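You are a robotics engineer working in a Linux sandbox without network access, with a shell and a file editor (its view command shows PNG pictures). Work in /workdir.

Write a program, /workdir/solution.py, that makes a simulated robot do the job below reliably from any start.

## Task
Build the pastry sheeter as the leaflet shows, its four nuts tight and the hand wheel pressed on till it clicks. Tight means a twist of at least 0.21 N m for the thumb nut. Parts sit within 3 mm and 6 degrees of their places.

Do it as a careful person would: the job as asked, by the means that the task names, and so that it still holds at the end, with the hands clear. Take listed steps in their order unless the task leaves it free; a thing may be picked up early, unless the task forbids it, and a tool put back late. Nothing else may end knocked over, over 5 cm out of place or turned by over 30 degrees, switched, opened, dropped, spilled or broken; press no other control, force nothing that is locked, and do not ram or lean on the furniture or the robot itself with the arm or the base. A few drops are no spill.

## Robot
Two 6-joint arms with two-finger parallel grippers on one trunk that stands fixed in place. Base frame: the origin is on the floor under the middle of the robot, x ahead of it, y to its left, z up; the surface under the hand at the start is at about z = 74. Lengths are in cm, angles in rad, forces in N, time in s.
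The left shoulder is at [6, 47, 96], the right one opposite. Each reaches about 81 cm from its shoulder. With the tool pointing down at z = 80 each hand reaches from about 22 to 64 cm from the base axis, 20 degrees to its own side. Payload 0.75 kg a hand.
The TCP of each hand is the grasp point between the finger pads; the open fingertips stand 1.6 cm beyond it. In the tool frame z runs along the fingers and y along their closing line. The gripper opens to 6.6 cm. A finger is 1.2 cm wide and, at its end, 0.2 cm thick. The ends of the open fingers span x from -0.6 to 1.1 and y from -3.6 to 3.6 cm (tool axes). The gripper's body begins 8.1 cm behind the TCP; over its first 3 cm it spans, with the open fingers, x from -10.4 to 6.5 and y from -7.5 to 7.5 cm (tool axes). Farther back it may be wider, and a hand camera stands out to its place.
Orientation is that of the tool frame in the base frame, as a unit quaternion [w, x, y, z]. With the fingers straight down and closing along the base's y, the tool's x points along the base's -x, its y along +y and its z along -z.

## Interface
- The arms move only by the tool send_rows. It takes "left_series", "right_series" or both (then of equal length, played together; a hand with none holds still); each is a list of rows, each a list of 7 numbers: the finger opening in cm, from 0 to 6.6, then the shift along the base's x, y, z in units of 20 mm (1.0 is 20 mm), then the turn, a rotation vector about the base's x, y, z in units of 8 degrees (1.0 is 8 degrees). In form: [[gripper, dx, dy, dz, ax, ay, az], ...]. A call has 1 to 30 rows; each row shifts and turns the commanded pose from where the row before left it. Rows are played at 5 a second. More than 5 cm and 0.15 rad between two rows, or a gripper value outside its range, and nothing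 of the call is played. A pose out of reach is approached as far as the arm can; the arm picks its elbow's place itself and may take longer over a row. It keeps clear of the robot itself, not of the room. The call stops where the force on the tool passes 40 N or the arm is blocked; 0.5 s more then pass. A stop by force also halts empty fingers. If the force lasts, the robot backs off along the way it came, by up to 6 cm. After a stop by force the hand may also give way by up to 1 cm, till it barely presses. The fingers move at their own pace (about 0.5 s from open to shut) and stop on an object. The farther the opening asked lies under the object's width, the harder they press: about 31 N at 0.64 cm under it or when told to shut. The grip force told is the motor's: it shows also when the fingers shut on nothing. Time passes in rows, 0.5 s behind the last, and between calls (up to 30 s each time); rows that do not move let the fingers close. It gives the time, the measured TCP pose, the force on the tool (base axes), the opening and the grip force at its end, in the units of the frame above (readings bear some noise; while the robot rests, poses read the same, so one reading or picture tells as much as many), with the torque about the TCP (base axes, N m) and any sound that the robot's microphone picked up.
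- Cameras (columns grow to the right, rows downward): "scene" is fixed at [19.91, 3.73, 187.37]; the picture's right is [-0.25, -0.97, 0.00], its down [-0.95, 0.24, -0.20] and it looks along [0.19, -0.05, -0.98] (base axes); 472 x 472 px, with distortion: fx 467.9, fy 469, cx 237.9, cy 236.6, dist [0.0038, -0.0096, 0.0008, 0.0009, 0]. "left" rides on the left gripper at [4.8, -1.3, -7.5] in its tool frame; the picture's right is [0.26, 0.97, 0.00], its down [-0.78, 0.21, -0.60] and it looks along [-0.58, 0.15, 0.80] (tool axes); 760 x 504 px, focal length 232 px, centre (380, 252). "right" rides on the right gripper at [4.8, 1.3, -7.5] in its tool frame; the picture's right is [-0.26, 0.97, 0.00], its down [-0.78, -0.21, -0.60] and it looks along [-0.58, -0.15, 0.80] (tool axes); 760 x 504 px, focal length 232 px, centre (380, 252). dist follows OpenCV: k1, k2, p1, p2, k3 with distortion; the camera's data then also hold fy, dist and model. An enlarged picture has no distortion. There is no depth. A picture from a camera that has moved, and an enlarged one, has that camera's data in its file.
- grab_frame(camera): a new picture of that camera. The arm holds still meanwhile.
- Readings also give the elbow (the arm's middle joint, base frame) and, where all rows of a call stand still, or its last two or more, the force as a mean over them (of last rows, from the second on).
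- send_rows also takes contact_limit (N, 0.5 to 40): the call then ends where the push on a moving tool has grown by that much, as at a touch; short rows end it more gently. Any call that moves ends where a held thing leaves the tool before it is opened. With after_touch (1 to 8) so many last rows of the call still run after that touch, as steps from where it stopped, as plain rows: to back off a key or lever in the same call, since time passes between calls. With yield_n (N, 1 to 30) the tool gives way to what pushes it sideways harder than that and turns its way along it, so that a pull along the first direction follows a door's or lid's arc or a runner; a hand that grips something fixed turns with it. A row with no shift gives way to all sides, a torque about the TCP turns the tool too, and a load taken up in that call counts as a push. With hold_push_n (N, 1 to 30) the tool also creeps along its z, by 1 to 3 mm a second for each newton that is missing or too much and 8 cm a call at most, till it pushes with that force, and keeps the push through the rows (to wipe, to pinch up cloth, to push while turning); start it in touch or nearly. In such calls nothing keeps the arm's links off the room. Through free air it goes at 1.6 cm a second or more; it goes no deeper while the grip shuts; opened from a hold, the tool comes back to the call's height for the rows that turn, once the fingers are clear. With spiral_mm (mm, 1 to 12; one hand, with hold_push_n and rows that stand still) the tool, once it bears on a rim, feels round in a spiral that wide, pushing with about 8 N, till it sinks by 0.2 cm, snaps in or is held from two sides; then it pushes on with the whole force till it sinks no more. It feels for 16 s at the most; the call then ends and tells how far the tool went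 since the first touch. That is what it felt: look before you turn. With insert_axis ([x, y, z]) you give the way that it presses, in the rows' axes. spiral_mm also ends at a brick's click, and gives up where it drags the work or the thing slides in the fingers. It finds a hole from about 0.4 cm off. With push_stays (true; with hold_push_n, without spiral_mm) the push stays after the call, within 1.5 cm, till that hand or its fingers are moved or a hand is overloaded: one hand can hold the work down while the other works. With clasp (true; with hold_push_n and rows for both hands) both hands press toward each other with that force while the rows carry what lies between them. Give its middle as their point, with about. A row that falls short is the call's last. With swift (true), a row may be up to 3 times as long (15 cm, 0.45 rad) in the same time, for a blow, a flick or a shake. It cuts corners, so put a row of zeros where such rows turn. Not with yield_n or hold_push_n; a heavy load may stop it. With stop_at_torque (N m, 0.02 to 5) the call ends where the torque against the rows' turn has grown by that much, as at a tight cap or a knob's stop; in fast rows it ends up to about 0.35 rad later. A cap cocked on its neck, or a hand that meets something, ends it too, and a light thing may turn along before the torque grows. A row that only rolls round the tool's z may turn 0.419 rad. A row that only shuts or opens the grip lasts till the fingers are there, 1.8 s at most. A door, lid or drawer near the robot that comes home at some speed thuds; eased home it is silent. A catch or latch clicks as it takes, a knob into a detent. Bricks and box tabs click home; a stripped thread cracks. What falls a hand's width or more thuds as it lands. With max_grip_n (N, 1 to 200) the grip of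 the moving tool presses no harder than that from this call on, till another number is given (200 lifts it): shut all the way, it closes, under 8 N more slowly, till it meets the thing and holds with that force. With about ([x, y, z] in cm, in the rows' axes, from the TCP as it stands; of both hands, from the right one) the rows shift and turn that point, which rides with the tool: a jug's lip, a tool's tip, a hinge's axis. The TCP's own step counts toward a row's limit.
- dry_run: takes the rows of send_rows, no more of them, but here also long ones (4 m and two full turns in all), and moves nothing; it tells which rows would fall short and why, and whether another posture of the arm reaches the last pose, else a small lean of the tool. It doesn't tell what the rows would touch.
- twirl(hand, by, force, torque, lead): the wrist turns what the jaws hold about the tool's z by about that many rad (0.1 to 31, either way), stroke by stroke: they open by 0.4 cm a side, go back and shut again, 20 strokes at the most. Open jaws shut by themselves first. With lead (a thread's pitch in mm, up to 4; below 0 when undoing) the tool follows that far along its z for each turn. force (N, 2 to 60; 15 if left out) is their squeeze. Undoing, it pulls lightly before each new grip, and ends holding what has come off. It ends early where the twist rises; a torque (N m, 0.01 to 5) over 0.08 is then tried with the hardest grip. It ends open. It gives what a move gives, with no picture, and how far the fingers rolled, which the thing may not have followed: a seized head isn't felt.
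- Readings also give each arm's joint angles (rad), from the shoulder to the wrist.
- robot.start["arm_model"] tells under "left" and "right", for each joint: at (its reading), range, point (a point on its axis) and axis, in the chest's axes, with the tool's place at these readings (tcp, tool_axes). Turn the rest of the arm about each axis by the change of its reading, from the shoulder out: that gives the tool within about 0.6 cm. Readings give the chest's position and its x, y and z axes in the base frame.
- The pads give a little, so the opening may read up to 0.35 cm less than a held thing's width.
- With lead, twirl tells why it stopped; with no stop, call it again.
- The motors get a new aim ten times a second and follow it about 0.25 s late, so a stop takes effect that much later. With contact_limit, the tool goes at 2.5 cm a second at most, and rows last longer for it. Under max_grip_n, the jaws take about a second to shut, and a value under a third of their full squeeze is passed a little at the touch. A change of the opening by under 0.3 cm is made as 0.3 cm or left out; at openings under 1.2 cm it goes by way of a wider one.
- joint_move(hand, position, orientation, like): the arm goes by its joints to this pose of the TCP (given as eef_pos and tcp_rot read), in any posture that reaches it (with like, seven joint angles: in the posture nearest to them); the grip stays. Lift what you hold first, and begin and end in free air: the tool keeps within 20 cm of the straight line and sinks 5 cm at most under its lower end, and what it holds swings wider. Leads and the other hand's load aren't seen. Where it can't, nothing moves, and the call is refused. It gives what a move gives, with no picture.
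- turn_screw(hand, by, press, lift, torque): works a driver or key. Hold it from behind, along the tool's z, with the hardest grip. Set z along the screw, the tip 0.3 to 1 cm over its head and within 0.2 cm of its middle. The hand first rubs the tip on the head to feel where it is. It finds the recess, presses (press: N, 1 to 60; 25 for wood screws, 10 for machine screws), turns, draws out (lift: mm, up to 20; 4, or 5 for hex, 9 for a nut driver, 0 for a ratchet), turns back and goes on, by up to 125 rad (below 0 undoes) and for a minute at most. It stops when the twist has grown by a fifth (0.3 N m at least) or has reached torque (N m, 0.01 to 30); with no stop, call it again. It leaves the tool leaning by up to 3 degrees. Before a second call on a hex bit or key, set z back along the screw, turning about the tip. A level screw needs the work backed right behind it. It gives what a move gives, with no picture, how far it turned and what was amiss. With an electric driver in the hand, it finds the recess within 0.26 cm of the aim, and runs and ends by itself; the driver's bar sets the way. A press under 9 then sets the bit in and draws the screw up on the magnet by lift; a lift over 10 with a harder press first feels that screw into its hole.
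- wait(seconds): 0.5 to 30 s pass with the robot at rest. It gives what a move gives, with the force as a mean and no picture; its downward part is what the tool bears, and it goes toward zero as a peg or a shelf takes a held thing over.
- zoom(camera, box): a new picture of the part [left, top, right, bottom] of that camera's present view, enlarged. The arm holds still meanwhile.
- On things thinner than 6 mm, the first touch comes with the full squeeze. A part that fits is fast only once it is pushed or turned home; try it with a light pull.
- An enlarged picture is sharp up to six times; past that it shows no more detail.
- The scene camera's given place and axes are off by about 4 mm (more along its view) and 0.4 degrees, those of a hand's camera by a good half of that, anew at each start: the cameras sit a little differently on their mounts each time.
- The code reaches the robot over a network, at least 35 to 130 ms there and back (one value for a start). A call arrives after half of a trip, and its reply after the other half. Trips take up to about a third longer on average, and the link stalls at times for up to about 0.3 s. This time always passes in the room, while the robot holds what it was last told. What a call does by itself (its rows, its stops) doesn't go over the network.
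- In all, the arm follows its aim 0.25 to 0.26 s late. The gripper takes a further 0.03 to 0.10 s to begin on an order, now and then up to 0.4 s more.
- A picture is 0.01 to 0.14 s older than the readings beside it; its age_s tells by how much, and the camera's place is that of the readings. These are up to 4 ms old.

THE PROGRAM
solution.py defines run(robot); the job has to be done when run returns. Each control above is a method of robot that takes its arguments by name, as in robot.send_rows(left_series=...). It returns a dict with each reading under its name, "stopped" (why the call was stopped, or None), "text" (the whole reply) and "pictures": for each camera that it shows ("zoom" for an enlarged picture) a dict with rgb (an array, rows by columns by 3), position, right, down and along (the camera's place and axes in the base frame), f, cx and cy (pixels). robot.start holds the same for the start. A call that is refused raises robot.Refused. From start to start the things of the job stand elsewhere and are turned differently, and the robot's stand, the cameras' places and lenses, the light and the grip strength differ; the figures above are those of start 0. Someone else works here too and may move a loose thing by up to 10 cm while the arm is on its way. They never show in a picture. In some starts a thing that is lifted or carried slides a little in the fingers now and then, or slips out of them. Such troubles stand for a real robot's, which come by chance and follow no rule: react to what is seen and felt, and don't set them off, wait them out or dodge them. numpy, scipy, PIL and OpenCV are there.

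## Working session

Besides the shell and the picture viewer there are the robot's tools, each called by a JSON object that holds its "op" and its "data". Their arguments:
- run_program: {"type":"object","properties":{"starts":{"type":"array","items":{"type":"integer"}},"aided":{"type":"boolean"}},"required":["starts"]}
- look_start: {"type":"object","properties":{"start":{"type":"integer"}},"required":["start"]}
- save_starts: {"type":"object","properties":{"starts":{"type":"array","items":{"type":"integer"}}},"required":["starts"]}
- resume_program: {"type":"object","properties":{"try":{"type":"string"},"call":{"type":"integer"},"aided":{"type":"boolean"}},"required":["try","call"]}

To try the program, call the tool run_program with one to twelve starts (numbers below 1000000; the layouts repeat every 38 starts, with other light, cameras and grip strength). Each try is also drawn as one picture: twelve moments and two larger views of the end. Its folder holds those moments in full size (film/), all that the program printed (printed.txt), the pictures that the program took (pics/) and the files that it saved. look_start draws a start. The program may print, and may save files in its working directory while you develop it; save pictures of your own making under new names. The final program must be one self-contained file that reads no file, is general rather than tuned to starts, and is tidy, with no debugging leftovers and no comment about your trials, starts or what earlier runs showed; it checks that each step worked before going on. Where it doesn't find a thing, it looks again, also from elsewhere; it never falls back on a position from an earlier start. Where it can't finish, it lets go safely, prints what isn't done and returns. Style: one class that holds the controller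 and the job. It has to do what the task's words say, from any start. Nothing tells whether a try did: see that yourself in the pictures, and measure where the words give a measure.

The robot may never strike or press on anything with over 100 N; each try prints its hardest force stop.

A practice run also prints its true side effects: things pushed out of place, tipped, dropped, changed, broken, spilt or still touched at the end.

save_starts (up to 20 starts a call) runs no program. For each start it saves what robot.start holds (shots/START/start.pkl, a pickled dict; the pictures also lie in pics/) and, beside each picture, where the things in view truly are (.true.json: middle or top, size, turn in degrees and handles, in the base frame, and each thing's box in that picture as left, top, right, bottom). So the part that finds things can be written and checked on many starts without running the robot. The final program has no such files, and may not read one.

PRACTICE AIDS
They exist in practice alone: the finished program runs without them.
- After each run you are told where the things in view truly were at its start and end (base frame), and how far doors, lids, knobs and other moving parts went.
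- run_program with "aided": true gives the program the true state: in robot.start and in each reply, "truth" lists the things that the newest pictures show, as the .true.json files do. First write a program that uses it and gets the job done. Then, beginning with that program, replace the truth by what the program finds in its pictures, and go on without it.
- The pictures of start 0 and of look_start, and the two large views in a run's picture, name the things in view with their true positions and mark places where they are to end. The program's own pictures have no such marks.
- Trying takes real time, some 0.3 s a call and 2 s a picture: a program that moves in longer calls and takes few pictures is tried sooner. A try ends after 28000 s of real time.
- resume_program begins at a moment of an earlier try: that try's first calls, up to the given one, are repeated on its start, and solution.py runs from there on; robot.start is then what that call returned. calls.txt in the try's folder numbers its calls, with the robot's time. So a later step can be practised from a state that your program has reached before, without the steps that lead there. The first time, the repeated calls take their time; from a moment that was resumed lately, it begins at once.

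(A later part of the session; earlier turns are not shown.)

```bash
cd /workdir && cat src/b_sheeter.py src/d_planning.py
```

```text
# ---------------------------------------------------------------- the sheeter

PLATE, SUPPORT_TOP, THREAD_FOOT, POST_TOP = 1.3, 6.9, 12.9, 14.25
THREAD_LENGTH, PITCH = 0.75, 0.125
FINE_LEANS = range(-50, 51, 5)
POSTS = list(product((8.8, -8.8), (2.8, -2.8)))


def sheeter_base():
    """The base; its feed side, with the long pegs, is towards -y and its hand wheel towards +x."""
    pieces = [box((-10.95, 10.95), (-8.95, 8.95), (0, PLATE))]
    for x, y in POSTS:
        pieces += [rod((x, y, 0), 2, 0.395, (PLATE, POST_TOP - 0.1), (0, 0)), ring((x, y, POST_TOP), 2, 0.29)]
    for x, (y, top) in product((6.0, -6.0), ((-5.5, 8.7), (5.5, 7.3))):
        pieces.append(box((x - 0.67, x + 0.67), (y - 2.47, y + 2.47), (PLATE, SUPPORT_TOP - 0.03)))
        for peg in (y - 1.5, y + 1.5):
            pieces += [rod((x, peg, 0), 2, 0.29, (SUPPORT_TOP, top - 0.1), (0, 0), 2),
                       ring((x, peg, top), 2, 0.22, weight=2)]
    return join(*pieces)


def hand_wheel():
    return join(rod((0, 0, 0), 2, 3.6, (0, 0.78)), ring((0, 0, 0), 2, 0.63),
                rod((0, 0, 0), 2, 1.2, (0.78, 2.8), (None, 0)), ring((0, 0, 3.0), 2, 1.0),
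                rod((2.7, 0, 0), 2, 0.7, (0.78, 4.8), (None, 0), 2), ring((2.7, 0, 5.1), 2, 0.4))


def thumb_nut():
    return join(rod((0, 0, 0), 2, 1.385, (0.51, 1.5), (1.365, 1.353)), ring((0, 0, 1.5), 2, 0.48, weight=2),
                rod((0, 0, 0), 2, 0.78, (0, 0.51), (None, 0), 0.3), ring((0, 0, 0), 2, 0.46))


def grasps(points, width, yaws=(0, 180), leans=range(-50, 51, 10), heft=0.1):
    """Tool poses in a part's frame that put the pads on the points, leaning about the closing line."""
    return [Record(pose=shift(*point) @ turn(2, yaw) @ turn(1, lean) @ FINGERS_DOWN @ shift(*-PAD), width=width,
                   cost=heft * point[0] ** 2, square=None, final=True, sink=0.0)
            for point, yaw, lean in product(points, yaws, leans)]


def fingertip_level(tool, opening):
    return carry(tool, gripper(opening).corners[-64:])[:, 2].min()


def askew(holds, tilts=range(-24, 25, 8), yaws=range(-42, 43, 14)):
    """Grasps that meet a part at an angle.  They reach farther, but only serve to bring it nearer."""
    turned = []
    for grasp, tilt, yaw in product(holds, tilts, yaws):
        pad, angle = carry(grasp.pose, PAD[None])[0], np.radians(np.hypot(tilt, yaw))
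        slant = to_pose(np.r_[np.radians(tilt) * np.cross(grasp.pose[:3, 1], UP), pad])
        pose = slant @ turn(2, yaw) @ shift(*-pad) @ grasp.pose
        width = round(min(grasp.width / np.cos(angle) + 2 * np.tan(angle), WIDEST), 1)
        rise = min(fingertip_level(grasp.pose, width), 0.3) - fingertip_level(pose, min(width + 1.2, WIDEST))
        if angle and rise < 0.9:
            turned.append(Record(pose=lifted(pose, max(rise, 0)), width=width, square=grasp.pose, final=False,
                                 cost=grasp.cost + 2 + (tilt / 10) ** 2 + abs(yaw) / 12, sink=0.0))
    return turned


def lying(shape, roll, pitch=0):
    """The pose in which a shape rests with its middle over the origin, rolled about its length or stood on end."""
    turned = turn(1, pitch) @ turn(0, roll)
    corners = carry(turned, shape.corners)
    return shift(*-corners[:16, :2].mean(0), -corners[:, 2].min()) @ turned


def fallen(stance, holds):
    """Grasps, given for a part as it lies in a stance, that only serve to set it down anew."""
    back = inverse(stance)
    return [Record(**{**vars(grasp), "pose": back @ grasp.pose, "final": False,
                      "square": None if grasp.square is None else back @ grasp.square}) for grasp in holds]


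def kind(name, shape, colour, holds, count=2, alike=turn(2, [0, 180]), headings=(0,), rests=((0,),), rescues=(),
         stand=None, mass=0.05, flip=None, sure=0.44):
    """A kind of part.

    alike are the turns that leave it the same; headings and flip leave only its outline the same.  Its first stance
    is the one in which it is laid out; rescues are further grasps for when it has fallen.  A close fit is trusted
    from the score sure on.
    """
    stances = [shift(0, 0, -stand.corners[:, 2].min())] if stand else []
    return Record(name=name, shape=shape, colour=colour, grasps=holds, count=count, alike=alike, headings=headings,
                  stances=stances + [lying(shape, *rest) for rest in rests], rescues=list(rescues), stand=stand,
                  mass=mass, flip=flip, sure=sure)


def block_kind(colour, height, grooves):
    shape = bearing_block(height, grooves)
    points = [(x, 0, height - 1.0) for x in (-3.2, -1.6, 0, 1.6, 3.2)]
    holds = grasps(points, 2.0, leans=FINE_LEANS) + askew(grasps(points[1:4:2], 2.0))
    across = grasps([(x, 0, 1.3) for x in (-3, -1.6, 1.6, 3)], height)
    across += askew(grasps([(0, 0, 1.3)], height), (-14, 0, 14), (-14, 0, 14))
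    rests = [(0,), (90,), (0, 90)] + [(-90,), (180,)] * (len(grooves) == 1)
    return kind(colour + " block", shape, colour, holds, rests=rests, flip=lying(shape, 180) if len(grooves) == 1 else None,
                rescues=fallen(lying(shape, 90), across) + fallen(lying(shape, 180), holds))


def roller_kind(name, stub):
    cradle = join(*(slab((x - 0.7, x + 0.7), (-3.8, 3.8), (-3.0, 0.8)) for x in (8.4, -8.4)))
    ends = (0,) if stub > 9.8 else (0, 180)
    alike = np.array([turn(2, end) @ turn(0, roll) for end in ends for roll in range(0, 360, 10)])
    holds = grasps([(x, 0, 0.25) for x in (-3, -1.5, 0, 1.5, 3)], 4.0, heft=0.4)
    return kind(name, roller(stub), "steel", holds, 1, alike, stand=cradle, mass=0.3,
                flip=turn(2, 180) if stub > 9.8 else None, sure=0.4)


def bed_kind():
    """A bed that lies flat on the table is pinched with the fingertips sunk down to the table."""
    holds = grasps([(x, 0, 0.35) for x in (-6, -5.25, -4.5, -3, -1.5, 0, 1.5, 3, 4.5, 5.25, 6)], 5.8, heft=0.25)
    for grasp in grasps([(x, 0, 0) for x in (-1.5, 0, 1.5)], 5.8, heft=0.5):
        pose = lifted(grasp.pose, 0.4 - fingertip_level(grasp.pose, 5.8))
        holds.append(Record(**{**vars(grasp), "pose": pose, "sink": 0.4, "cost": grasp.cost + 3 + 20 * pose[0, 2] ** 2}))
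    rack = join(slab((-4.8, 4.8), (-4.5, 4.5), (-1.15, -0.7)),
                *(slab((x - 0.7, x + 0.7), (-4.5, 4.5), (-1.15, 0)) for x in (4, -4)))
    return kind("dough bed", drilled((14.8, 5.8, 0.5), list(product((6, -6), (1.5, -1.5))), 0.38), "steel", holds,
                stand=rack, mass=0.1, sure=0.52)


def guide_kind():
    shape = drilled((5.4, 1.4, 1.8), [(1.5, 0), (-1.5, 0)], 0.38)
    ends = grasps([(0, 0, 1.2)], 5.4, (90, 270), FINE_LEANS)
    holds = grasps([(x, 0, 1.2) for x in (-2, -1, 0, 1, 2)], 1.4, leans=FINE_LEANS) + ends
    holds += askew(grasps([(0, 0, 1.2)], 1.4, leans=FINE_LEANS), yaws=range(-56, 57, 14))
    across = grasps([(0, 0, 1.15)], 1.8)
    rescues = across + askew(across) + grasps([(0, -0.35, 1.15)], 5.4, (90, 270))
    return kind("dough guide", shape, "yellow", holds, rests=[(0,), (90,)], rescues=fallen(lying(shape, 90), rescues))


def wheel_kind():
    rescues = [grasp for stance in turn(0, 90) @ turn(2, np.arange(-225, 46, 30))
               for grasp in fallen(stance, grasps([(0, -0.39, 2.8)], 0.78, leans=(-30, 0, 30)))]
    holds = grasps([(0, 0, 2.0)], 2.35, range(0, 360, 15))
    holds += askew(grasps([(0, 0, 2.1)], 2.35, range(0, 360, 30)), (-20, -10, 10, 20), (0,))
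    holds += fallen(np.eye(4), grasps([(2.7, 0, 3.9)], 1.4, range(0, 360, 20), heft=0.8))
    holds += grasps([(2.7, 0, 3.9)], 1.4, (-25, 0, 25), (90, 100, 110), heft=2.5)
    holds += grasps([(2.7, 0, 3.9)], 1.4, (155, 180, 205), (-90, -100, -110), heft=2.5)
    return kind("hand wheel", hand_wheel(), "black", holds, 1, turn(2, [0]), range(0, 360, 12), [(0,), (180,)], rescues,
                mass=0.1, sure=0.36)


def nut_kind():
    shape, holds = thumb_nut(), grasps([(0, 0, 1.15)], 2.75, (0,), FINE_LEANS)
    rescues = (fallen(lying(shape, 180), holds) + fallen(lying(shape, 0, 90), grasps([(0, 0, 1.4)], 2.75))
               + fallen(lying(shape, 90), grasps([(0, 0.25, 1.4)], 1.5)))
    return kind("thumb nut", shape, "yellow", holds, 4, turn(2, np.arange(0, 360, 15)), rests=[(0,), (90,), (180,)],
                rescues=rescues, mass=0.0, flip=shift(0, 0, 2.01) @ turn(0, 180))


BASE = kind("base", sheeter_base(), "green", [], 1, turn(2, [0]), (0, 180))
BRIDGE = kind("bridge plate", join(drilled((20.0, 8.0, 0.6), POSTS, 0.48), box((-3.9, 3.9), (-0.75, 0.75), (0.6, 3.0))),
              "green", grasps([(x, 0, 1.8) for x in (-2.4, -1.2, 0, 1.2, 2.4)], 1.5, heft=0.4), 1, mass=0.2)
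BED, GUIDE, WHEEL, NUT = bed_kind(), guide_kind(), wheel_kind(), nut_kind()
LONG_ROLLER, SHORT_ROLLER = roller_kind("long-axle roller", 12.8), roller_kind("short-axle roller", 9.8)
BLACK, RED, WHITE = block_kind("black", 4.2, [4.2]), block_kind("red", 4.4, [0, 4.4]), block_kind("white", 2.4, [0])
KINDS = (BASE, BRIDGE, BED, LONG_ROLLER, SHORT_ROLLER, WHEEL, RED, BLACK, WHITE, GUIDE, NUT)


def seat(part, pose, entry, fall=0.0, way=UP, free=None, tilts=(0,)):
    """A part's place on the base.

    It meets its pins entry before it and may be let go up to fall before it.  Where the arm does not reach otherwise,
    it may be set on the pins at one of the tilts, and then rights itself.
    """
    turns = part.alike if free is None else free
    slants = shift(0, 0, 0.15) @ turn(0, tilts) @ shift(0, 0, -0.15)
    return Record(kind=part, pose=pose, entry=entry, fall=fall, way=np.array(way, float),
                  poses=(pose @ slants[:, None] @ turns).reshape(-1, 4, 4), tilts=np.repeat(np.abs(tilts), len(turns)))


def block_seats(part, level):
    return [seat(part, shift(x, 0, level) @ turn(2, 90), POST_TOP - level, min(4.0, THREAD_FOOT - level - 0.6))
            for x in (8.8, -8.8)]


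SEATS = [seat(BED, shift(0, 5.5, SUPPORT_TOP), 0.4, tilts=(0, -5, 5)),
         seat(BED, shift(0, -5.5, SUPPORT_TOP), 1.8, 0.6, tilts=(0, -5, 5, -10, 10)),
         *(seat(GUIDE, shift(x, -5.5, 7.4) @ turn(2, 90), 1.3, 0.3, tilts=range(-16, 17, 4)) for x in (6, -6)),
         *block_seats(BLACK, PLATE), seat(LONG_ROLLER, shift(0, 0, PLATE + 4.2), 4.0, 3.0),
         *block_seats(RED, PLATE + 4.2), seat(SHORT_ROLLER, shift(0, 0, PLATE + 8.6), 2.0, 1.0),
         *block_seats(WHITE, PLATE + 8.6), seat(BRIDGE, shift(0, 0, PLATE + 11.0), POST_TOP - PLATE - 11.0),
         *(seat(NUT, shift(x, y, THREAD_FOOT + THREAD_LENGTH), 0.6) for x, y in POSTS),
         seat(WHEEL, shift(10.8, 0, PLATE + 4.2) @ turn(1, 90), 2.0, way=(1, 0, 0),
              free=turn(2, np.arange(0, 360, 15)))]


# ---------------------------------------------------------------- choosing grasps

HOPELESS, RELAY = 65.0, 5.0
TAKING, LEAVING, NUT_OPENING = (1.2,), (0.0, 0.6), 4.2
TIGHT, LEAST_TIGHT = 0.30, 0.23  # N m over the twist that the wrist shows when a nut runs free
BULK = np.array([(x, side * y, z) for side in (1, -1) for x, y, z in (
    (-2.8, 7.6, -7.4), (2.5, 7.6, -7.4), (6.4, 2.4, -6.9), (-10.5, 2.3, -9.4), (-11.4, 2.3, -12.3), (0, 3.5, -23.0))])


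def strain(hand, tools, load=0.0):
    """What it costs an arm to hold its tool at the poses: stretch, load, joint limits, lean, and what is round it."""
    if tools.size > 200_000 and len(tools) > 1:
        return np.concatenate([strain(hand, half, load) for half in np.array_split(tools, 2)])
    joints, stretch = joints_for(hand.side, tools)
    joints = joints - hand.offsets
    room = np.minimum(joints - JOINT_LIMITS[0], JOINT_LIMITS[1] - joints).min(-1)
    bulk = carry(tools, BULK)
    x, _, z = np.moveaxis(bulk, -1, 0)
    beyond = (x - 0.25 * (z - TABLE)).max(-1) - np.maximum(hand.far_edge, tools[..., 0, 3] + 3)
    lean = np.degrees(np.arccos(np.clip(-tools[..., 2, 2], -1, 1)))
    return (np.interp(stretch, (52, 56, 58.3, FULL_STRETCH, 59.4), (0, 0.5, 3, 10, 100))
            + np.interp(room, (-0.02, 0, 0.2), (100, 3, 0)) + np.interp(beyond, (0, 3, 5), (0, 10, 100))
            + np.interp(moments(joints, load)[0] - hand.strength, (-2.5, -1, 0), (0, 3, 40))
            + np.interp((z - hand.floor[cell_of(bulk)]).min(-1), (0.5, 1, 2.5, 6), (100, 8, 2, 0)) + (lean / 35) ** 2
            + np.interp(off_the_robot(bulk).min(-1), (-0.1, 0, 1.5), (100, 2, 0)))


def vantages(hand, target):
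    """Tool poses above everything from which a hand's camera sees a point, and the camera's distances from it."""
    towards = np.degrees(np.arctan2(*(target - SHOULDER[hand.side])[1::-1]))
    spots = np.array([shift(*target[:2], z) @ turn(2, towards + side) @ shift(-back, 0, 0) @ turn(2, -side)
                      for z, side, back in product((94, 99), (-50, 0, 50), (0, 7, 14, 21))])
    leans = turn(0, [-25, 0, 25])[:, None, None] @ turn(1, [0, -15, -30])[:, None] @ turn(2, np.arange(0, 360, 30))
    tools = (spots[:, None] @ leans.reshape(-1, 4, 4) @ FINGERS_DOWN).reshape(-1, 4, 4)
    ray = carry(inverse(tools @ hand.mount), target[None])[:, 0]
    good = ((strain(hand, tools) < 3) & (joints_for(hand.side, tools)[1] < 57) & (np.abs(ray[:, 0]) < 0.6 * ray[:, 2])
            & (np.abs(ray[:, 1] + 0.2 * ray[:, 2]) < 0.3 * ray[:, 2]) & (carry(tools, BULK)[..., 2].min(1) > 94))
    return tools[good], length(ray[good], axis=1)


def crowding(gaps):
    return np.interp(gaps, (0.03, 0.15, 0.5, 1.0), (100, 3, 0.5, 0))


def spread_for(grasp, slack):
    return round(min(grasp.width + slack, WIDEST), 1)


def site(part, poses, world, slacks, entry=3.0, fall=0.0, way=UP, tilts=0.0, costs=0.0, final=False):
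    """Where a part is taken or left: its poses there, their tilts and costs, and the fingers' slacks."""
    return Record(poses=poses, world=world, slacks=slacks, entry=entry, fall=fall, way=way, known={}, final=final,
                  tilts=tilts + np.zeros(len(poses)), costs=costs + tilts / 2, load=part.mass)


def seat_site(seat, base, world):
    return site(seat.kind, base @ seat.poses, world, LEAVING, seat.entry, seat.fall, base[:3, :3] @ seat.way,
                seat.tilts, final=True)


def machine_before(seat, base):
    """The machine as it will stand when a seat is to be filled."""
    earlier = SEATS[:[other is seat for other in SEATS].index(True)]
    return join(moved(BASE.shape, base), *(moved(other.kind.shape, base @ other.pose) for other in earlier))


def site_strain(hand, grasp_poses, place):
    tools = place.poses @ grasp_poses[..., None, :, :]
    before = lifted(tools, place.entry + 1, place.way)
    return np.maximum(strain(hand, tools, place.load), strain(hand, before, place.load)) + place.costs


def approach(hand, grasp, place):
    """The best way for a hand with a grasp to work at a site.

    It gives the part's pose, how early to let go, and how far aside the hand keeps until it is nearly there.
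    """
    key = hand.side, grasp.pose.tobytes()

    def room(tools):
        return np.min([clearance(gripper(spread_for(grasp, slack)), tools, place.world, 1.3)
                       for slack in place.slacks], 0)

    if key not in place.known:
        best, costs = Record(cost=HOPELESS, pose=None, fall=0.0), site_strain(hand, grasp.pose, place)
        for k in np.argsort(costs)[:8 + len(costs) // 12]:
            if costs[k] >= best.cost:
                break
            low, high = np.maximum((0, place.fall), 0.045 * place.tilts[k])
            tool, falls = place.poses[k] @ grasp.pose, np.linspace(low, high, int((high - low) / 0.3) + 1)[::-1]
            gaps = np.minimum.accumulate(room(lifted(tool, falls, place.way)))
            for aside in (0.0, 0.5, -0.5)[:3 if place.final else 1]:
                if costs[k] + crowding(gaps[0]) + 4 * abs(aside) < best.cost:
                    above = room(lifted(tool @ shift(0, aside, 0), [high + 1.5, high + 3.5], place.way)) - (0.15, 0.3)
                    totals = costs[k] + crowding(np.minimum(gaps, above.min())) + 1.5 * falls + 4 * abs(aside)
                    way = Record(cost=totals.min(), pose=place.poses[k], fall=falls[totals.argmin()], aside=aside)
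                    best = least([best, way])
        place.known[key] = best
    return place.known[key]


def least(outcomes):
    return min(filter(None, outcomes), key=lambda outcome: outcome.cost, default=None)


def ranked(options, rough, exact):
    """The outcomes of the options from the cheapest up.  An exact cost is never under the rough one."""
    waiting = []
    for k in [*np.argsort(rough)[:np.sum(np.less(rough, HOPELESS))], None]:
        while waiting and waiting[0][0] < (HOPELESS if k is None else rough[k]):
            yield heapq.heappop(waiting)[2]
        if k is not None:
            outcome = exact(*options[k])
            heapq.heappush(waiting, (outcome.cost, k, outcome))


def cheapest(options, rough, exact, patience=np.inf):
    """The best outcome that turns up before so many workable options have been tried; None if all are hopeless."""
    best, lowest = None, HOPELESS
    for k in np.argsort(rough):
        if rough[k] >= lowest or patience <= 0:
            break
        outcome = exact(*options[k])
        if outcome.cost < lowest:
            best, lowest = outcome, outcome.cost
        patience -= outcome.cost < HOPELESS
    return best


def ways(hand, holds, places, part=None):
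    """The ways in which a hand can work at all the sites with one grasp, from the best on."""
    extra = np.array([grasp.cost for grasp in holds]) + (part.doubt if part else 0.0)
    poses = np.reshape([grasp.pose for grasp in holds], (-1, 4, 4))

    def exact(grasp, cost):
        for place in places:
            cost += approach(hand, grasp, place).cost if cost < HOPELESS else 0
        return Record(cost=cost, part=part, hand=hand, grasp=grasp, meeting=None,
                      pose=approach(hand, grasp, places[0]).pose if places else None)

    rough = extra.copy()
    for place in places:
        hopeful = np.flatnonzero(rough < HOPELESS)
        for some in np.array_split(hopeful, 1 + len(hopeful) * len(place.poses) // 50_000):
            rough[some] += site_strain(hand, poses[some], place).min(1)
    return ranked(list(zip(holds, extra)), rough, exact)


def meeting_in_air(part, giver, give, taker, take, world):
    """A pose in which one hand can hold a part out for the other."""
    aloft = shift(0, 0, 200)
    holding = moved(gripper(spread_for(give, 1.2)), aloft @ give.pose)
    turns, gaps = part.alike, np.inf
    for coming, going in ((0, 0), (2.5, 0), (5, 0), (0, 2.5), (0, 5)):
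        tools = lifted(aloft @ turns @ take.pose @ shift(0, 0, -coming), going, give.pose[:3, 2])
        gaps = np.minimum(gaps, clearance(gripper(spread_for(take, 1.2)), tools, holding, 2.0))
        turns, gaps = turns[gaps >= 1.0], gaps[gaps >= 1.0]
        if not len(turns):
            return None
    takes = turns @ take.pose
    tilts = np.array([pointing_down(give.pose[:3, 2] + tool[:3, 2]) for tool in takes])
    spots = np.array([shift(x, y, z) @ turn(2, yaw) for x, y, z, yaw in
                      product((30, 38), (-10, 0, 10), (86, 96), range(0, 360, 20))])
    poses = spots[:, None] @ tilts
    costs = (strain(giver, poses @ give.pose, part.mass) + strain(taker, poses @ takes, part.mass) + 3 * (2.0 - gaps)
             + (poses[..., 2, 3] - 86) / 10)

    def exact(k, j):
        gap = min(clearance(shape, np.array([poses[k, j] @ local]), world)[0] for shape, local in (
            (part.shape, np.eye(4)), (gripper(WIDEST), give.pose), (gripper(WIDEST), takes[j])))
        return Record(cost=costs[k, j] + np.interp(gap, (1, 3), (100, 0)), pose=poses[k, j], taker=taker, take=take,
                      turn=turns[j])

    return cheapest(list(enumerate(costs.argmin(1))), costs.min(1), exact)


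def meeting_on_table(part, giver, give, taker, take, world, poses):
    """A free spot at which one hand can set a part down for the other, or for itself."""
    alike = part.alike[part.alike[:, 2, 2] > 0.99][::2 if len(part.alike) > 4 else 1]
    for tools in (give.pose[None], alike @ take.pose):
        slopes = poses[:, 2] @ tools
        poses = poses[((np.abs(slopes[..., 1]) < 0.5) & (slopes[..., 2] < -0.45)).any(0)]
    poses = poses[(strain(giver, poses @ give.pose) < 12) & (length(poses[:, :3, 3] - SHOULDER[taker.side], axis=1) < 72)]
    risks = 6 * (poses[:, 2, 2] < 0.5) + np.maximum(poses[:, 0, 3] - 54, 0) / 2
    costs = risks + strain(giver, poses @ give.pose) + strain(taker, poses[:, None] @ alike @ take.pose).min(1)

    def exact(k):
        way = approach(giver, give, site(part, poses[k, None], world, LEAVING, fall=0.9 * (part is BED)))
        onward = approach(taker, take, site(part, poses[k] @ alike, world, TAKING)).cost if way.pose is not None else 0
        return Record(cost=risks[k] + way.cost + onward, pose=poses[k], fall=way.fall, taker=None)

    some = np.argsort(costs)[:150]
    return cheapest(some[:, None], costs[some], exact, 6)


def best_push(hand, body, way, distance, world):
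    """The best pose from which a hand's shut fingertips can push a body along the table."""
    middle, (bottom, top) = body.bounds[0, :3], np.percentile(body.dots[:, 2], (0, 100))
    level = max(bottom - 0.2, TABLE + min(0.4, (top - TABLE) / 4))
    backs = np.arange(0, 12, 0.2)
    edge = backs[depth_outside(middle - np.outer(backs, way), body.planes) < 0.1].max()
    headings = turn(2, np.arange(0, 360, 30))
    leans = headings[:, None, None] @ turn(1, [10, 20, 30, 38, 46])[:, None] @ headings @ FINGERS_DOWN
    tools = shift(*middle[:2], 0) @ leans.reshape(-1, 4, 4) @ shift(-0.25, 0, -1.6)
    tools[:, 2, 3] += [level - fingertip_level(tool, 0.0) for tool in tools]
    leads = np.repeat([1.2, 2.2, 3.4], len(tools))
    tools = np.concatenate([lifted(tools, -edge - lead, way) for lead in np.unique(leads)])
    costs = np.maximum(strain(hand, lifted(tools, 3.0)), strain(hand, lifted(tools, distance + 1, way)))
    costs += strain(hand, tools) / 2 + leads + 40 * (hand.floor[cell_of(carry(tools, PAD[None])[:, 0])] - TABLE)
    costs += (top - bottom) * np.maximum(0.6 - tools[:, :3, 2] @ way, 0)

    def exact(tool, lead, cost):
        gaps = clearance(gripper(0.0), lifted(tool, np.arange(0, lead + 0.5, 0.25), way), body, 1.0, floor=0)
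        touch = 0.25 * np.argmax(gaps < 0.1)
        path = np.r_[lifted(tool, [1.5, 3.0]), lifted(tool, np.linspace(0, touch + distance, 6), way)]
        gap = min(gaps[0], clearance(gripper(0.0), path, world, 1.0, floor=0).min()) if gaps[0] > 0.2 else 0
        cost += 2 * crowding(gap) + (top - bottom) * max(lead - touch - 0.8, 0)
        return Record(cost=cost, hand=hand, tool=tool, way=way, touch=touch, distance=distance)

    some = np.argsort(costs)[:400]
    return cheapest(list(zip(tools[some], leads[some], costs[some])), costs[some], exact, 5)


def best_stroke(hand, nut, world):
    """The arc over which a hand can best turn a nut clockwise, leaning towards its shoulder if it has to.

    The more it leans, the more samples of the twist it takes to tell when the nut is tight.
    """
    best, angles = Record(worth=0.0), np.arange(0, -4 * np.pi, -0.1)
    for lean in (0, -10, 10, -20, 20, -30, 30):
        grasp = turn(1, lean) @ FINGERS_DOWN @ shift(0, 0, -1.1)
        grasp = lifted(grasp, 0.35 - fingertip_level(grasp, 2.7))
        tools = nut @ spin(2, angles) @ grasp
        costs = strain(hand, tools)
        good = (costs < 3.5) & (clearance(gripper(NUT_OPENING), tools, world, 1.0) > 0.15)
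        for run in np.split(np.arange(len(angles)), np.flatnonzero(~good)):
            run = run[good[run]]
            worth = len(run) / (3 + costs[run].mean() + abs(lean) / 8) if len(run) > 4 else 0.0
            if worth > best.worth:
                best = Record(worth=worth, hand=hand, grasp=spin(2, angles[run[0]]) @ grasp, arc=0.1 * (len(run) - 1),
                              samples=1 + abs(lean) // 6)
    return best
```

```bash
cd /workdir && cat src/g_choosing.py src/h_job.py
```

```text
    # ------------------------------------------------------------ choosing

    def free_spots(self, part, stance):
        """Poses in which a kind of part would have room on the bare table."""
        free = self.bare.copy()
        for shape, pose in self.standing():
            free[footprint(shape, pose)] = False
        room = CELL * cv2.distanceTransform(np.pad(free, 1).astype(np.uint8), cv2.DIST_L2, 5)[1:-1, 1:-1]
        spots = np.array([shift(x, y, TABLE) for x, y in GROUND[::8, ::8][room[::8, ::8] > 1.5]]).reshape(-1, 4, 4)
        stances = stance @ part.alike[::len(part.alike) // 4 or 1] if abs(stance[2, 2]) < 0.5 else [stance]
        groups = (spots @ turn(2, heading) @ rest for rest, heading in product(stances, range(0, 360, 30)))
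        return np.concatenate([poses[room[cell_of(carry(poses, filled(part.shape)))].min(1) > 0.7] for poses in groups])

    def resting_site(self, part):
        """Some free places on the table for a part; the more central and the nearer to upright, the better."""
        hand, poses, costs = self.holder(part), [], []
        for stance in part.kind.stances[bool(part.kind.stand):]:
            spots, same = self.free_spots(part.kind, stance), stance @ part.kind.alike
            awkward = np.maximum(24 - length(spots[:, :2, 3] - self.base[:2, 3], axis=1), 0)
            awkward += strain(hand, spots @ hand.grasp.pose) if hand else 0
            for y in (-28, 0, 28):
                near = spots[np.argsort(length(spots[:, :2, 3] - (35, y), axis=1) + 2 * awkward)[:40]]
                poses += list(near)
                costs += list(np.abs(near[:, 1, 3]) / 10 + 15 * (1 - stance[2, 2]) - 10 * np.abs(same[:, 2, 0]).max())
        if not poses:
            raise RuntimeError(f"there is no room for the {part.kind.name}")
        return site(part.kind, np.array(poses), self.world(), LEAVING, fall=1.5, costs=np.array(costs))

    def picks(self, part, world, count, goal=None):
        """For each hand, the best few ways to take a part, or to go on holding it; with a goal, to leave it there."""
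        holder = self.holder(part)
        holds = [holder.grasp] if holder else part.kind.grasps + (part.kind.rescues if part.stray else [])
        places = [] if holder else [site(part.kind, part.pose @ part.kind.alike, world, TAKING)]
        on_pins = not holder and any(self.is_on(seat, part.pose, 0.8, seat.entry) for seat in self.open_seats(part.kind))
        if on_pins or goal and goal.final:
            holds = [grasp for grasp in holds if grasp.final]
        places += [goal] if goal else []
        return [way for hand in ([holder] if holder else self.hands)
                for way in islice(ways(hand, holds, places, part), count)]

    def plan(self, parts, seat, ahead=False):
        """The best way to bring one of the parts to its seat: a pick, and a meeting if one grasp will not do.

        With ahead, the seat's turn has not come, and the part is only to be laid ready for it.
        """
        goal = seat_site(seat, self.base, machine_before(seat, self.base) if ahead else self.world(without=parts))
        world = self.world()
        later = join(world, goal.world) if ahead else world
        best = least(way for part in parts * (not ahead) for way in self.picks(part, world, 1, goal))
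        limit = best.cost - 1 - 2 * RELAY * best.part.relays if best else HOPELESS
        if limit < RELAY:
            return best

        def relayed(pick, take, by_table):
            both = seat.kind, pick.hand, pick.grasp, take.hand, take.grasp, later
            meeting = meeting_on_table(*both, spots) if by_table or take.grasp.sink else None
            if not (meeting or ahead or take.grasp.sink or take.hand is pick.hand):
                meeting = meeting_in_air(*both)
            cost = pick.cost + RELAY + take.cost + (meeting.cost / 2 if meeting else HOPELESS)
            return Record(**{**vars(pick), "meeting": meeting, "cost": cost})

        def best_relay(pick_count, take_count, by_table):
            holds = [grasp for grasp in seat.kind.grasps if grasp.final]
            takes = [take for hand in self.hands for take in islice(ways(hand, holds, [goal]), take_count)]
            pairs = [(pick, take, by_table) for part in parts for pick in self.picks(part, world, pick_count)
                     for take in takes if pick.cost + RELAY + take.cost < limit]
            return cheapest(pairs, [pick.cost + RELAY + take.cost for pick, take, _ in pairs], relayed, 6)

        stances = seat.kind.stances[bool(seat.kind.stand):][:None if parts[0].stray and seat.kind is not WHEEL else 1]
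        spots = np.concatenate([self.free_spots(seat.kind, stance) for stance in stances])
        count = None if seat.kind.stand else 40 if parts[0].stray else 20
        other = best_relay(count, count, not seat.kind.stand)
        if seat.kind is WHEEL and not (other or best or ahead):
            other = best_relay(400, 4, False)
        return other if other and other.cost < limit + 1 else best

    def pick_cost(self, part, world):
        return min((way.cost for way in self.picks(part, world, 1)), default=HOPELESS)

    def plan_nudge(self, part):
        """The best push that takes a part to a place where it can be gripped."""
        world, body = self.world(without=[part]), moved(part.kind.shape, part.pose)

        def pushes(way, distance):
            path = lifted(part.pose, np.arange(1, distance + 0.5), way)
            if (clearance(part.kind.shape, lifted(path, 0.4), world).min() > 0.1
                    and not self.scenery[cell_of(carry(path[-1], part.kind.shape.dots))].any()):
                push = least(best_push(hand, body, way, distance, world) for hand in self.hands)
                if push:
                    push.cost += self.pick_cost(Record(**{**vars(part), "pose": path[-1]}), world)
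                    return push if push.cost < HOPELESS else None

        options = (least(pushes(way, distance) for way in turn(2, np.arange(0, 360, 30))[:, :3, 0])
                   for distance in (4, 8, 12))
        return next(filter(None, options), None)

    # ------------------------------------------------------------ handling a part

    def make_room(self, hand):
        for other in self.hands:
            if other is not hand and not other.part:
                self.park(other)

    def lose(self, part, why):
        """Forget a part that is not where it should be."""
        self.misses.append((part.kind.name, part.pose[:2, 3]))
        if not part.unsure or part.kind.name not in self.lost:
            self.lost[part.kind.name] = part.pose[:2, 3]
        self.forget(part)
        raise RuntimeError(f"the {part.kind.name} {why}")

    def sight(self, hand, part, span):
        """Measure a part that rests, or that the other hand holds, from close by."""
        view, shape = self.close_view(hand, part, span + 0.7), part.kind.shape
        if self.holder(part):
            found = locate(view, shape, part.pose[None], span, doubt(2, 0.4))
            if found.score < part.kind.sure - 0.08:
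                raise RuntimeError(f"the {part.kind.name} is not to be seen in the other hand")
        else:
            headings = (0,) if span < 2 else range(0, 360, 12) if part.kind is WHEEL else (0, -6, 6)
            found = locate(view, shape, poses_round(part.pose, headings), span, ANYHOW if part.stray else LEVEL)
            if span > 2 and (part.unsure or found.score < part.kind.sure + 0.05):
                middle, found.score = carry(part.pose, shape.bounds[:1, :3])[0], found.score + 0.04
                other = self.make_out(view, part.kind, middle, 3.0, [part], [found] * part.unsure)
                if other.score > max(found.score, part.kind.sure + 0.05):
                    found, part.stray = other, True
            if found.score < part.kind.sure - (0 if span > 2 else 0.06):
                self.lose(part, "is not where it was")
        if span >= 1 and part.stray:
            found.pose = tell_apart(view, part.kind, found)
        part.pose = min(found.pose @ part.kind.alike, key=lambda pose: apart(pose, part.pose)[1])
        part.unsure, part.doubt = False, 0.0

    def grips(self, hand, grasp):
        return max(grasp.width - 0.6 if grasp.square is None else 0, 0.5) < self.width(hand) < grasp.width + 0.6

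    def feel(self, hand):
        """Measure how the part lies in the fingers."""
        part, grasp = hand.part, hand.grasp
        if not self.grips(hand, grasp):
            raise RuntimeError(f"the {part.kind.name} is not in the fingers")
        part.pose = self.held_pose(hand)
        holds = inverse(np.array([grasp.pose] + [grasp.square] * (grasp.square is not None)))
        for span, tilts, margin in ((0.9, [0, -7, 7], 0.04), (2.5, range(-35, 36, 7), 0), (2.5, range(-98, 99, 7), -0.06)):
            poses = self.tool(hand) @ shift(*PAD) @ turn(1, tilts)[:, None] @ shift(*-PAD) @ holds
            corners = carry(poses, part.kind.shape.corners).reshape(-1, 3)
            view = self.aimed_at(self.hand_view(hand, corners, span + 0.3), part)
            prior = doubt((0.8, 6, 0.8), (0.6, 0.1, 0.6), view.tool) if grasp.square is None else doubt(10, 0.6)
            found = locate(view, part.kind.shape, poses.reshape(-1, 4, 4), span, prior, view.tool[:3, ::2].T)
            if found.score > part.kind.sure + margin:
                hand.grasp = Record(**{**vars(grasp), "pose": inverse(found.pose) @ view.tool, "cost": 0.0})
                part.pose = found.pose
                return
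        raise RuntimeError(f"the {part.kind.name} lies oddly in the fingers")

    def pick(self, hand, part, pose, grasp):
        """Take a part from where it rests, or from the other hand; pose is the one that the grasp refers to.

        If the part lies otherwise than was thought, it is left for a new choice of grasp.
        """
        part.pose, giver = pose, self.holder(part)
        way = -(pose @ grasp.pose)[:3, 2] if giver else UP
        self.make_room(hand)
        self.set_jaws(hand, spread_for(grasp, 1.2))
        self.travel(hand, lifted(pose @ grasp.pose, 5.0, way))
        hand.way_out = way
        self.sight(hand, part, 1.0 if giver else 3.0)
        if not giver and (self.claim_seat(part) or (np.array(apart(pose, part.pose)) > (1.5, 8)).any()):
            return
        if apart(pose, part.pose)[1] > 90:
            giver.grasp.pose, giver.grasp.final = inverse(part.pose) @ self.tool(giver), False
            raise RuntimeError(f"the {part.kind.name} is the other way round")
        self.slide(hand, lifted(part.pose @ grasp.pose, 2.6, way), learn=True)
        self.sight(hand, part, 0.6)
        tool = part.pose @ grasp.pose
        self.settle(hand, lifted(tool, 2.0, way), 0.12, way)
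        self.slide(hand, lifted(tool, 0.5, way))
        if apart(self.tool(hand), tool)[0] > 1.1:
            raise RuntimeError(f"the fingers do not get round the {part.kind.name}")
        self.settle(hand, tool, 0.1, way)
        if grasp.sink:
            self.slide(hand, lifted(tool, -grasp.sink))
        self.set_jaws(hand, 0.0)
        if not self.grips(hand, grasp):
            self.set_jaws(hand, spread_for(grasp, 1.2))
            if not giver:
                self.lose(part, "was not between the fingers")
            raise RuntimeError(f"the fingers missed the {part.kind.name}")
        hand.part, hand.grasp = part, Record(**{**vars(grasp), "pose": inverse(part.pose) @ self.tool(hand)})
        hand.way_out = UP
        if giver:
            self.let_go(giver, -self.tool(giver)[:3, 2], 5.0, 1.2)
        else:
            self.lift(hand)
        self.feel(hand)

    def lift(self, hand):
        """Raise the part that has just been gripped.  What the arm cannot raise from there is left lying."""
        start, moment = self.tool(hand), moments(self.joints(hand), hand.part.kind.mass)[0]
        self.slide(hand, lifted(start, 3.0), 1.5)
        if self.height_over(hand, start) < 1.0 and moment > FULL_MOMENT - 5:
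            hand.strength = moment - 1
            self.slide(hand, start)
            self.let_go(hand, UP, 4.0, 1.2)
            raise RuntimeError(f"the {hand.side} arm is too weak at this reach")

    def let_go(self, hand, way, rise, slack):
        tool, grasp = self.tool(hand), hand.grasp
        hand.part = hand.grasp = None
        self.set_jaws(hand, spread_for(grasp, slack))
        self.slide(hand, lifted(tool, rise, way), 1.5)

    def set_down(self, hand, spot, measure=True):
        """Put the held part on the table."""
        self.make_room(hand)
        part, pose = hand.part, spot.pose
        self.travel(hand, lifted(pose @ hand.grasp.pose, 3.0))
        if measure:
            self.feel(hand)
        tool = lifted(pose @ hand.grasp.pose, max(spot.fall - 0.3, 0))
        self.slide(hand, lifted(tool, 0.6), learn=measure)
        self.slide(hand, lifted(tool, 0.05))
        part.pose, part.unsure = pose, not (measure and hand.grasp.final)
        part.stray = part.unsure or pose[2, 2] < 0.9
        part.relays += 1
        self.let_go(hand, UP, 4.0, 0.6)

    def put_away(self, hand, measure=True):
        """Put the held part on the table, as upright as its grasp allows."""
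        way = approach(hand, hand.grasp, self.resting_site(hand.part))
        if way.pose is None:
            raise RuntimeError(f"the {hand.part.kind.name} cannot be put down")
        self.set_down(hand, way, measure)

    def nudge(self, part):
        """Push a part that cannot be gripped where it lies with the fingertips."""
        push = self.plan_nudge(part)
        if push is None:
            self.lose(part, "is out of reach")
        hand = push.hand
        self.make_room(hand)
        self.set_jaws(hand, 0.0)
        self.travel(hand, lifted(push.tool, 3.0))
        self.settle(hand, lifted(push.tool, 2.0), 0.2)
        self.slide(hand, lifted(push.tool, 0.5))
        self.settle(hand, push.tool, 0.1)
        self.slide(hand, lifted(push.tool, push.touch + push.distance, push.way), 0.5)
        part.pose, part.relays = lifted(part.pose, push.distance, push.way), part.relays + 1
        part.stray, part.unsure, part.doubt = True, True, 3.0
        self.slide(hand, lifted(self.tool(hand), 4.0, UP - 0.15 * push.way))

    def hand_over(self, hand, meeting):
        self.make_room(hand)
        self.travel(hand, meeting.pose @ hand.grasp.pose)
        self.feel(hand)
        hand.part.relays += 1
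        self.pick(meeting.taker, hand.part, hand.part.pose @ meeting.turn, meeting.take)

    # ------------------------------------------------------------ mounting a part

    def line_up(self, hand, seat):
        """Bring the held part to just before its seat; returns the tool's pose for the part seated, and the fall."""
        self.make_room(hand)
        place = seat_site(seat, self.base, self.world())
        way = approach(hand, hand.grasp, place)
        if way.pose is None:
            raise RuntimeError(f"the {seat.kind.name} cannot be brought to its seat")
        local = inverse(self.base) @ way.pose
        self.travel(hand, lifted(way.pose @ hand.grasp.pose @ shift(0, way.aside, 0), seat.entry + 1.5, place.way))
        hand.way_out = place.way
        for _ in range(3):
            base = self.sight_base(hand, 0.3, doubt((0.05, 0.05, 0.06), 0.025))
            if base.score < 0.2 and base.seen > 100:
                self.knocked = True
                raise RuntimeError("the base is not where it was")
            self.feel(hand)
            tool = base.pose @ local @ hand.grasp.pose
            error = step_between(self.tool(hand), tool)
            self.slide(hand, lifted(tool, seat.entry + 0.8, place.way), learn=True)
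            if length(np.cross(error[3:], place.way)) < 0.4 and length(error[:3]) < 0.04:
                break
        self.settle(hand, lifted(tool, seat.entry + 0.25, place.way), way=place.way)
        return tool, way.fall

    def height_over(self, hand, tool):
        return (self.tool(hand) - tool)[:3, 3] @ hand.way_out

    def lower(self, hand, tool, seat, end):
        """Move the held part along its pins to a height over its seat, feeling for the holes where it bears.

        A part that had to be felt in, or that is small enough to give way in the fingers, is then looked at.
        """
        part, seated, searches = hand.part, tool @ inverse(hand.grasp.pose), 0
        while self.height_over(hand, tool) > end + 0.2:
            height = self.height_over(hand, tool)
            goal = max(height - (0.9 if height > seat.entry - 2 else 2.5), end - 0.1)
            self.slide(hand, lifted(tool, goal), 0.6)
            if self.height_over(hand, tool) > goal + 0.3:
                if self.height_over(hand, tool) < min(end + 0.8, seat.fall + 0.3):
                    break
                if searches == 3:
                    raise RuntimeError(f"the {part.kind.name} does not go on")
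                self.seek(hand, UP)
                searches += 1
        if searches or part.kind is NUT:
            self.feel(hand)
            miss = step_between(seated, part.pose)
            if length(miss[3:5]) > (0.25 if part.kind is NUT else 0.45) or miss[5] > max(seat.entry - 0.25, 0.35):
                raise RuntimeError(f"the {part.kind.name} has missed its pins")

    def insert(self, hand, seat):
        """Lower the held part over its pins, and let go.  If it slips out just there, it may still be seated."""
        part, pose = hand.part, self.base @ seat.pose
        try:
            tool, fall = self.line_up(hand, seat)
            self.lower(hand, tool, seat, fall)
        except RuntimeError:
            if self.width(hand) > 0.5 or length((self.held_pose(hand) - pose)[:2, 3]) > 0.7:
                raise
        rise = max(4.0, seat.entry + 1 + (pose - self.held_pose(hand))[2, 3])
        part.pose, part.seat = pose, seat
        self.let_go(hand, UP, rise, 0.6)
        self.check_seated(hand, part)

    def press_on(self, hand, seat):
        """Push the held wheel onto the axle until it clicks, and try it with a light pull."""
        wheel = hand.part
        tool, _ = self.line_up(hand, seat)
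        self.slide(hand, lifted(tool, seat.entry - 0.3, hand.way_out), 0.6)
        for force in (10, 20, 26, 30, 30):
            self.seek(hand, hand.way_out, force if self.height_over(hand, tool) < seat.entry - 0.6 else min(force, 16))
            if re.search(r"heard:.*(snap|click)", self.reading["text"]):
                break
        else:
            raise RuntimeError("the hand wheel does not click")
        self.slide(hand, lifted(self.tool(hand), np.clip(-self.height_over(hand, tool), 0.1, 0.3), hand.way_out))
        self.feel(hand)
        wheel.seat, wheel.fast = seat, True
        self.let_go(hand, -self.tool(hand)[:3, 2], 4.0, 0.6)

    def claim_seat(self, part):
        """Count a loose part as mounted if it lies on a seat."""
        for seat in self.open_seats(part.kind):
            if self.is_on(seat, part.pose):
                part.pose, part.seat = self.base @ seat.pose, seat
        return part.seat

    def check_seated(self, hand, part):
        """A part that is not seen to lie on its seat counts as loose again, and is looked at once more."""
        seat = part.seat
        poses = lifted(part.pose, np.arange(0, seat.entry + 0.5, 0.5))
        view = self.aimed_at(self.hand_view(hand, carry(poses[[0, -1]], part.kind.shape.corners).reshape(-1, 3)), part)
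        found = max(self.fit_on(view, seat), locate(view, part.kind.shape, poses, 0.3, doubt(3, 0.4)),
                    key=lambda found: found.score)
        if found.score < part.kind.sure:
            self.lose(part, "is not to be seen on its seat")
        if not self.is_on(seat, found.pose, 0.4):
            part.pose, part.seat, part.stray, part.doubt = found.pose, None, True, 3.0 * (found.score < 0.65)

    def mount(self, seat):
        """Bring a part to its seat, by way of another grasp if need be."""
        for _ in range(14):
            held = [hand.part for hand in self.hands if hand.part]
            if not (held or self.part_on(seat)):
                self.search(seat.kind)
            if self.part_on(seat):
                return
            parts = [part for part in self.loose() if part.kind is seat.kind]
            parts = held or [part for part in parts if part.stray] or parts
            plan = self.plan(parts, seat) if parts[0].kind is seat.kind else None
            if plan is None and not held and parts[0].relays < 5:
                plan = least(self.picks(parts[0], self.world(), 1, self.resting_site(parts[0])))
            if plan is None and held:
                self.put_away(self.holder(held[0]))
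            elif plan is None:
                self.nudge(parts[0])
            elif not held:
                self.pick(plan.hand, plan.part, plan.pose, plan.grasp)
            elif plan.meeting and plan.meeting.taker:
                self.hand_over(plan.hand, plan.meeting)
            elif plan.meeting:
                self.set_down(plan.hand, plan.meeting)
            elif seat.kind is WHEEL:
                self.press_on(plan.hand, seat)
            else:
                self.insert(plan.hand, seat)
        raise RuntimeError(f"the {seat.kind.name} does not get to its place")

    def fetch_ahead(self):
        """Bring nearer the parts that the growing machine would put out of reach."""
        for part in self.loose():
            seat = [seat for seat in SEATS if seat.kind is part.kind][-1]
            later = machine_before(seat, self.base)
            if part.kind.stand or self.pick_cost(part, later) <= self.pick_cost(part, self.world()) + 4:
                continue
            for _ in range(4):
                plan = self.plan([part], seat, ahead=True)
                if plan and self.holder(part):
                    self.set_down(plan.hand, plan.meeting)
                    break
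                if plan:
                    self.pick(plan.hand, part, plan.pose, plan.grasp)
            if self.holder(part):
                self.put_away(self.holder(part))

    # ------------------------------------------------------------ tightening a nut

    def thread_left(self, hand, nut):
        """Measure a nut on its post; returns how far it has still to go."""
        foot = self.base @ lifted(nut.seat.pose, -THREAD_LENGTH)
        found = locate(self.close_view(hand, nut), NUT.shape, lifted(foot, np.arange(0, 1.5, 0.3)), 0.3,
                       doubt((3, 3, 20), (0.1, 0.1, 1)))
        if found.score < 0.3:
            self.lose(nut, "is not on its post")
        nut.pose = shift(*found.pose[:2, 3], max(found.pose[2, 3], foot[2, 3]))
        return nut.pose[2, 3] - foot[2, 3]

    def swing(self, stroke, nut, start, end):
        """Move the hand about the nut's axis between two angles of a stroke, following the thread."""
        angles = np.linspace(start, end, int(abs(end - start) / 0.28) + 2)[1:]
        tools = nut.pose @ spin(2, -angles) @ stroke.grasp
        tools[:, 2, 3] -= PITCH * angles / (2 * np.pi)
        self.follow(stroke.hand, self.posture(stroke.hand, tools))

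    def screw(self, stroke, nut, twists, step):
        """Turn the gripped nut through a stroke, noting the twists, until it is tight or the fingers slip on it.

        Returns the angle and the highest twist that was reached, over the wrist's own friction.
        """
        hand, angle, peak = stroke.hand, 0.0, 0.0
        while angle < stroke.arc and peak < TIGHT:
            idle = np.clip(np.median(twists[:20]), 0.02, 0.12)
            goal = min(angle + (0.1 if max(twists[-3:]) > idle + 0.12 else step), stroke.arc)
            self.swing(stroke, nut, angle, goal)
            angle, tool = goal, self.tool(hand)
            twists.append(tool[:3, 2] @ self.reading[hand.side + "_wrist_torque"] / tool[2, 2])
            peak = max(peak, np.mean(twists[-stroke.samples:]) - idle)
            if length((tool @ inverse(stroke.grasp) - nut.pose)[:2, 3]) > 0.4:
                break
        return angle, peak

    def tighten(self, nut):
        """Run a nut down its thread, stroke by stroke, until it is tight."""
        foot = shift(*nut.pose[:2, 3], TABLE + THREAD_FOOT)
        nut.pose, twists = lifted(foot, THREAD_LENGTH), [0.08]
        world = self.world(without=[nut])
        stroke = max((best_stroke(hand, foot, world) for hand in self.hands), key=lambda stroke: stroke.worth)
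        if not stroke.worth:
            raise RuntimeError("no hand can turn the nut")
        hand, near_misses = stroke.hand, 0
        self.make_room(hand)
        self.set_jaws(hand, NUT_OPENING)
        self.travel(hand, lifted(nut.pose @ stroke.grasp, 3.0))
        left = self.thread_left(hand, nut)
        self.settle(hand, lifted(nut.pose @ stroke.grasp, 1.8), 0.15)
        for _ in range(int(70 / stroke.arc)):
            self.settle(hand, nut.pose @ stroke.grasp, 0.12)
            self.set_jaws(hand, 0.0, 32)
            angle, peak = self.screw(stroke, nut, twists, 1.1 if left > 0.36 else 0.4)
            self.set_jaws(hand, NUT_OPENING)
            left = self.thread_left(hand, nut)
            near_misses += peak > LEAST_TIGHT and left < 0.28
            if left < 0.28 and (peak >= TIGHT or near_misses >= 3):
                nut.fast = True
                self.slide(hand, lifted(self.tool(hand), 4.0), 1.5)
                return
            self.swing(stroke, nut, angle, 0.0)
        raise RuntimeError("a thumb nut does not get tight")

    # ------------------------------------------------------------ the job

    def recover(self):
        """Let go of what is stuck, draw the hands back, take stock of what they hold, and look at everything again."""
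        for hand in self.hands:
            if hand.part and (self.width(hand) < 0.5 or hand.stops > 2):
                self.lost[hand.part.kind.name] = self.held_pose(hand)[:2, 3]
                self.forget(hand.part)
                hand.part = hand.grasp = None
            if not (hand.part or hand.opening):
                self.set_jaws(hand, self.width(hand) + 1.2)
        for hand in sorted(self.hands, key=lambda hand: bool(hand.part)):
            if self.tool(hand)[2, 3] < 98:
                self.slide(hand, lifted(self.tool(hand), 4.0, hand.way_out))
            hand.way_out = UP
        for hand in self.hands:
            try:
                if hand.part:
                    self.feel(hand)
            except RuntimeError:
                self.put_away(hand, measure=False)
        if self.parts:
            self.survey()
        for hand in self.hands:
            self.take_command(hand, TABLE)

    def persist(self, step, *arguments):
        """Do a step, and try again after each trouble."""
        for attempt in range(12):
            try:
                if attempt:
                    self.recover()
                return step(*arguments)
            except (RuntimeError, ValueError, self.robot.Refused) as trouble:
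                reason = trouble
                print("Trouble:", reason)
        raise RuntimeError(reason)

    def part_on(self, seat):
        return next((part for part in self.parts if part.seat is seat), None)

    def done(self, seat):
        return self.part_on(seat) and (seat.kind is not NUT or self.part_on(seat).fast)

    def complete(self, seat):
        self.mount(seat)
        if not self.done(seat):
            self.tighten(self.part_on(seat))

    def get_ready(self):
        self.base, self.parts = None, []
        self.wake()
        self.find_base()
        self.calibrate()
        self.survey()
        self.map_scenery()

    def empty_hands(self):
        for hand in self.hands:
            if hand.part:
                self.put_away(hand, measure=False)

    def stand_back(self):
        self.empty_hands()
        for hand in self.hands:
            self.park(hand)

    def build(self):
        try:
            self.persist(self.get_ready)
            self.persist(self.fetch_ahead)
            for seat in SEATS:
                self.persist(self.complete, seat)
            print("The sheeter is built.")
        except (RuntimeError, LookupError) as trouble:
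            print(f"Giving up: {trouble}.  Not done:", ", ".join(s.kind.name for s in SEATS if not self.done(s)))
            with suppress(RuntimeError):
                self.recover()
        with suppress(RuntimeError):
            self.persist(self.stand_back)


def run(robot):
    Sheeter(robot).build()
```

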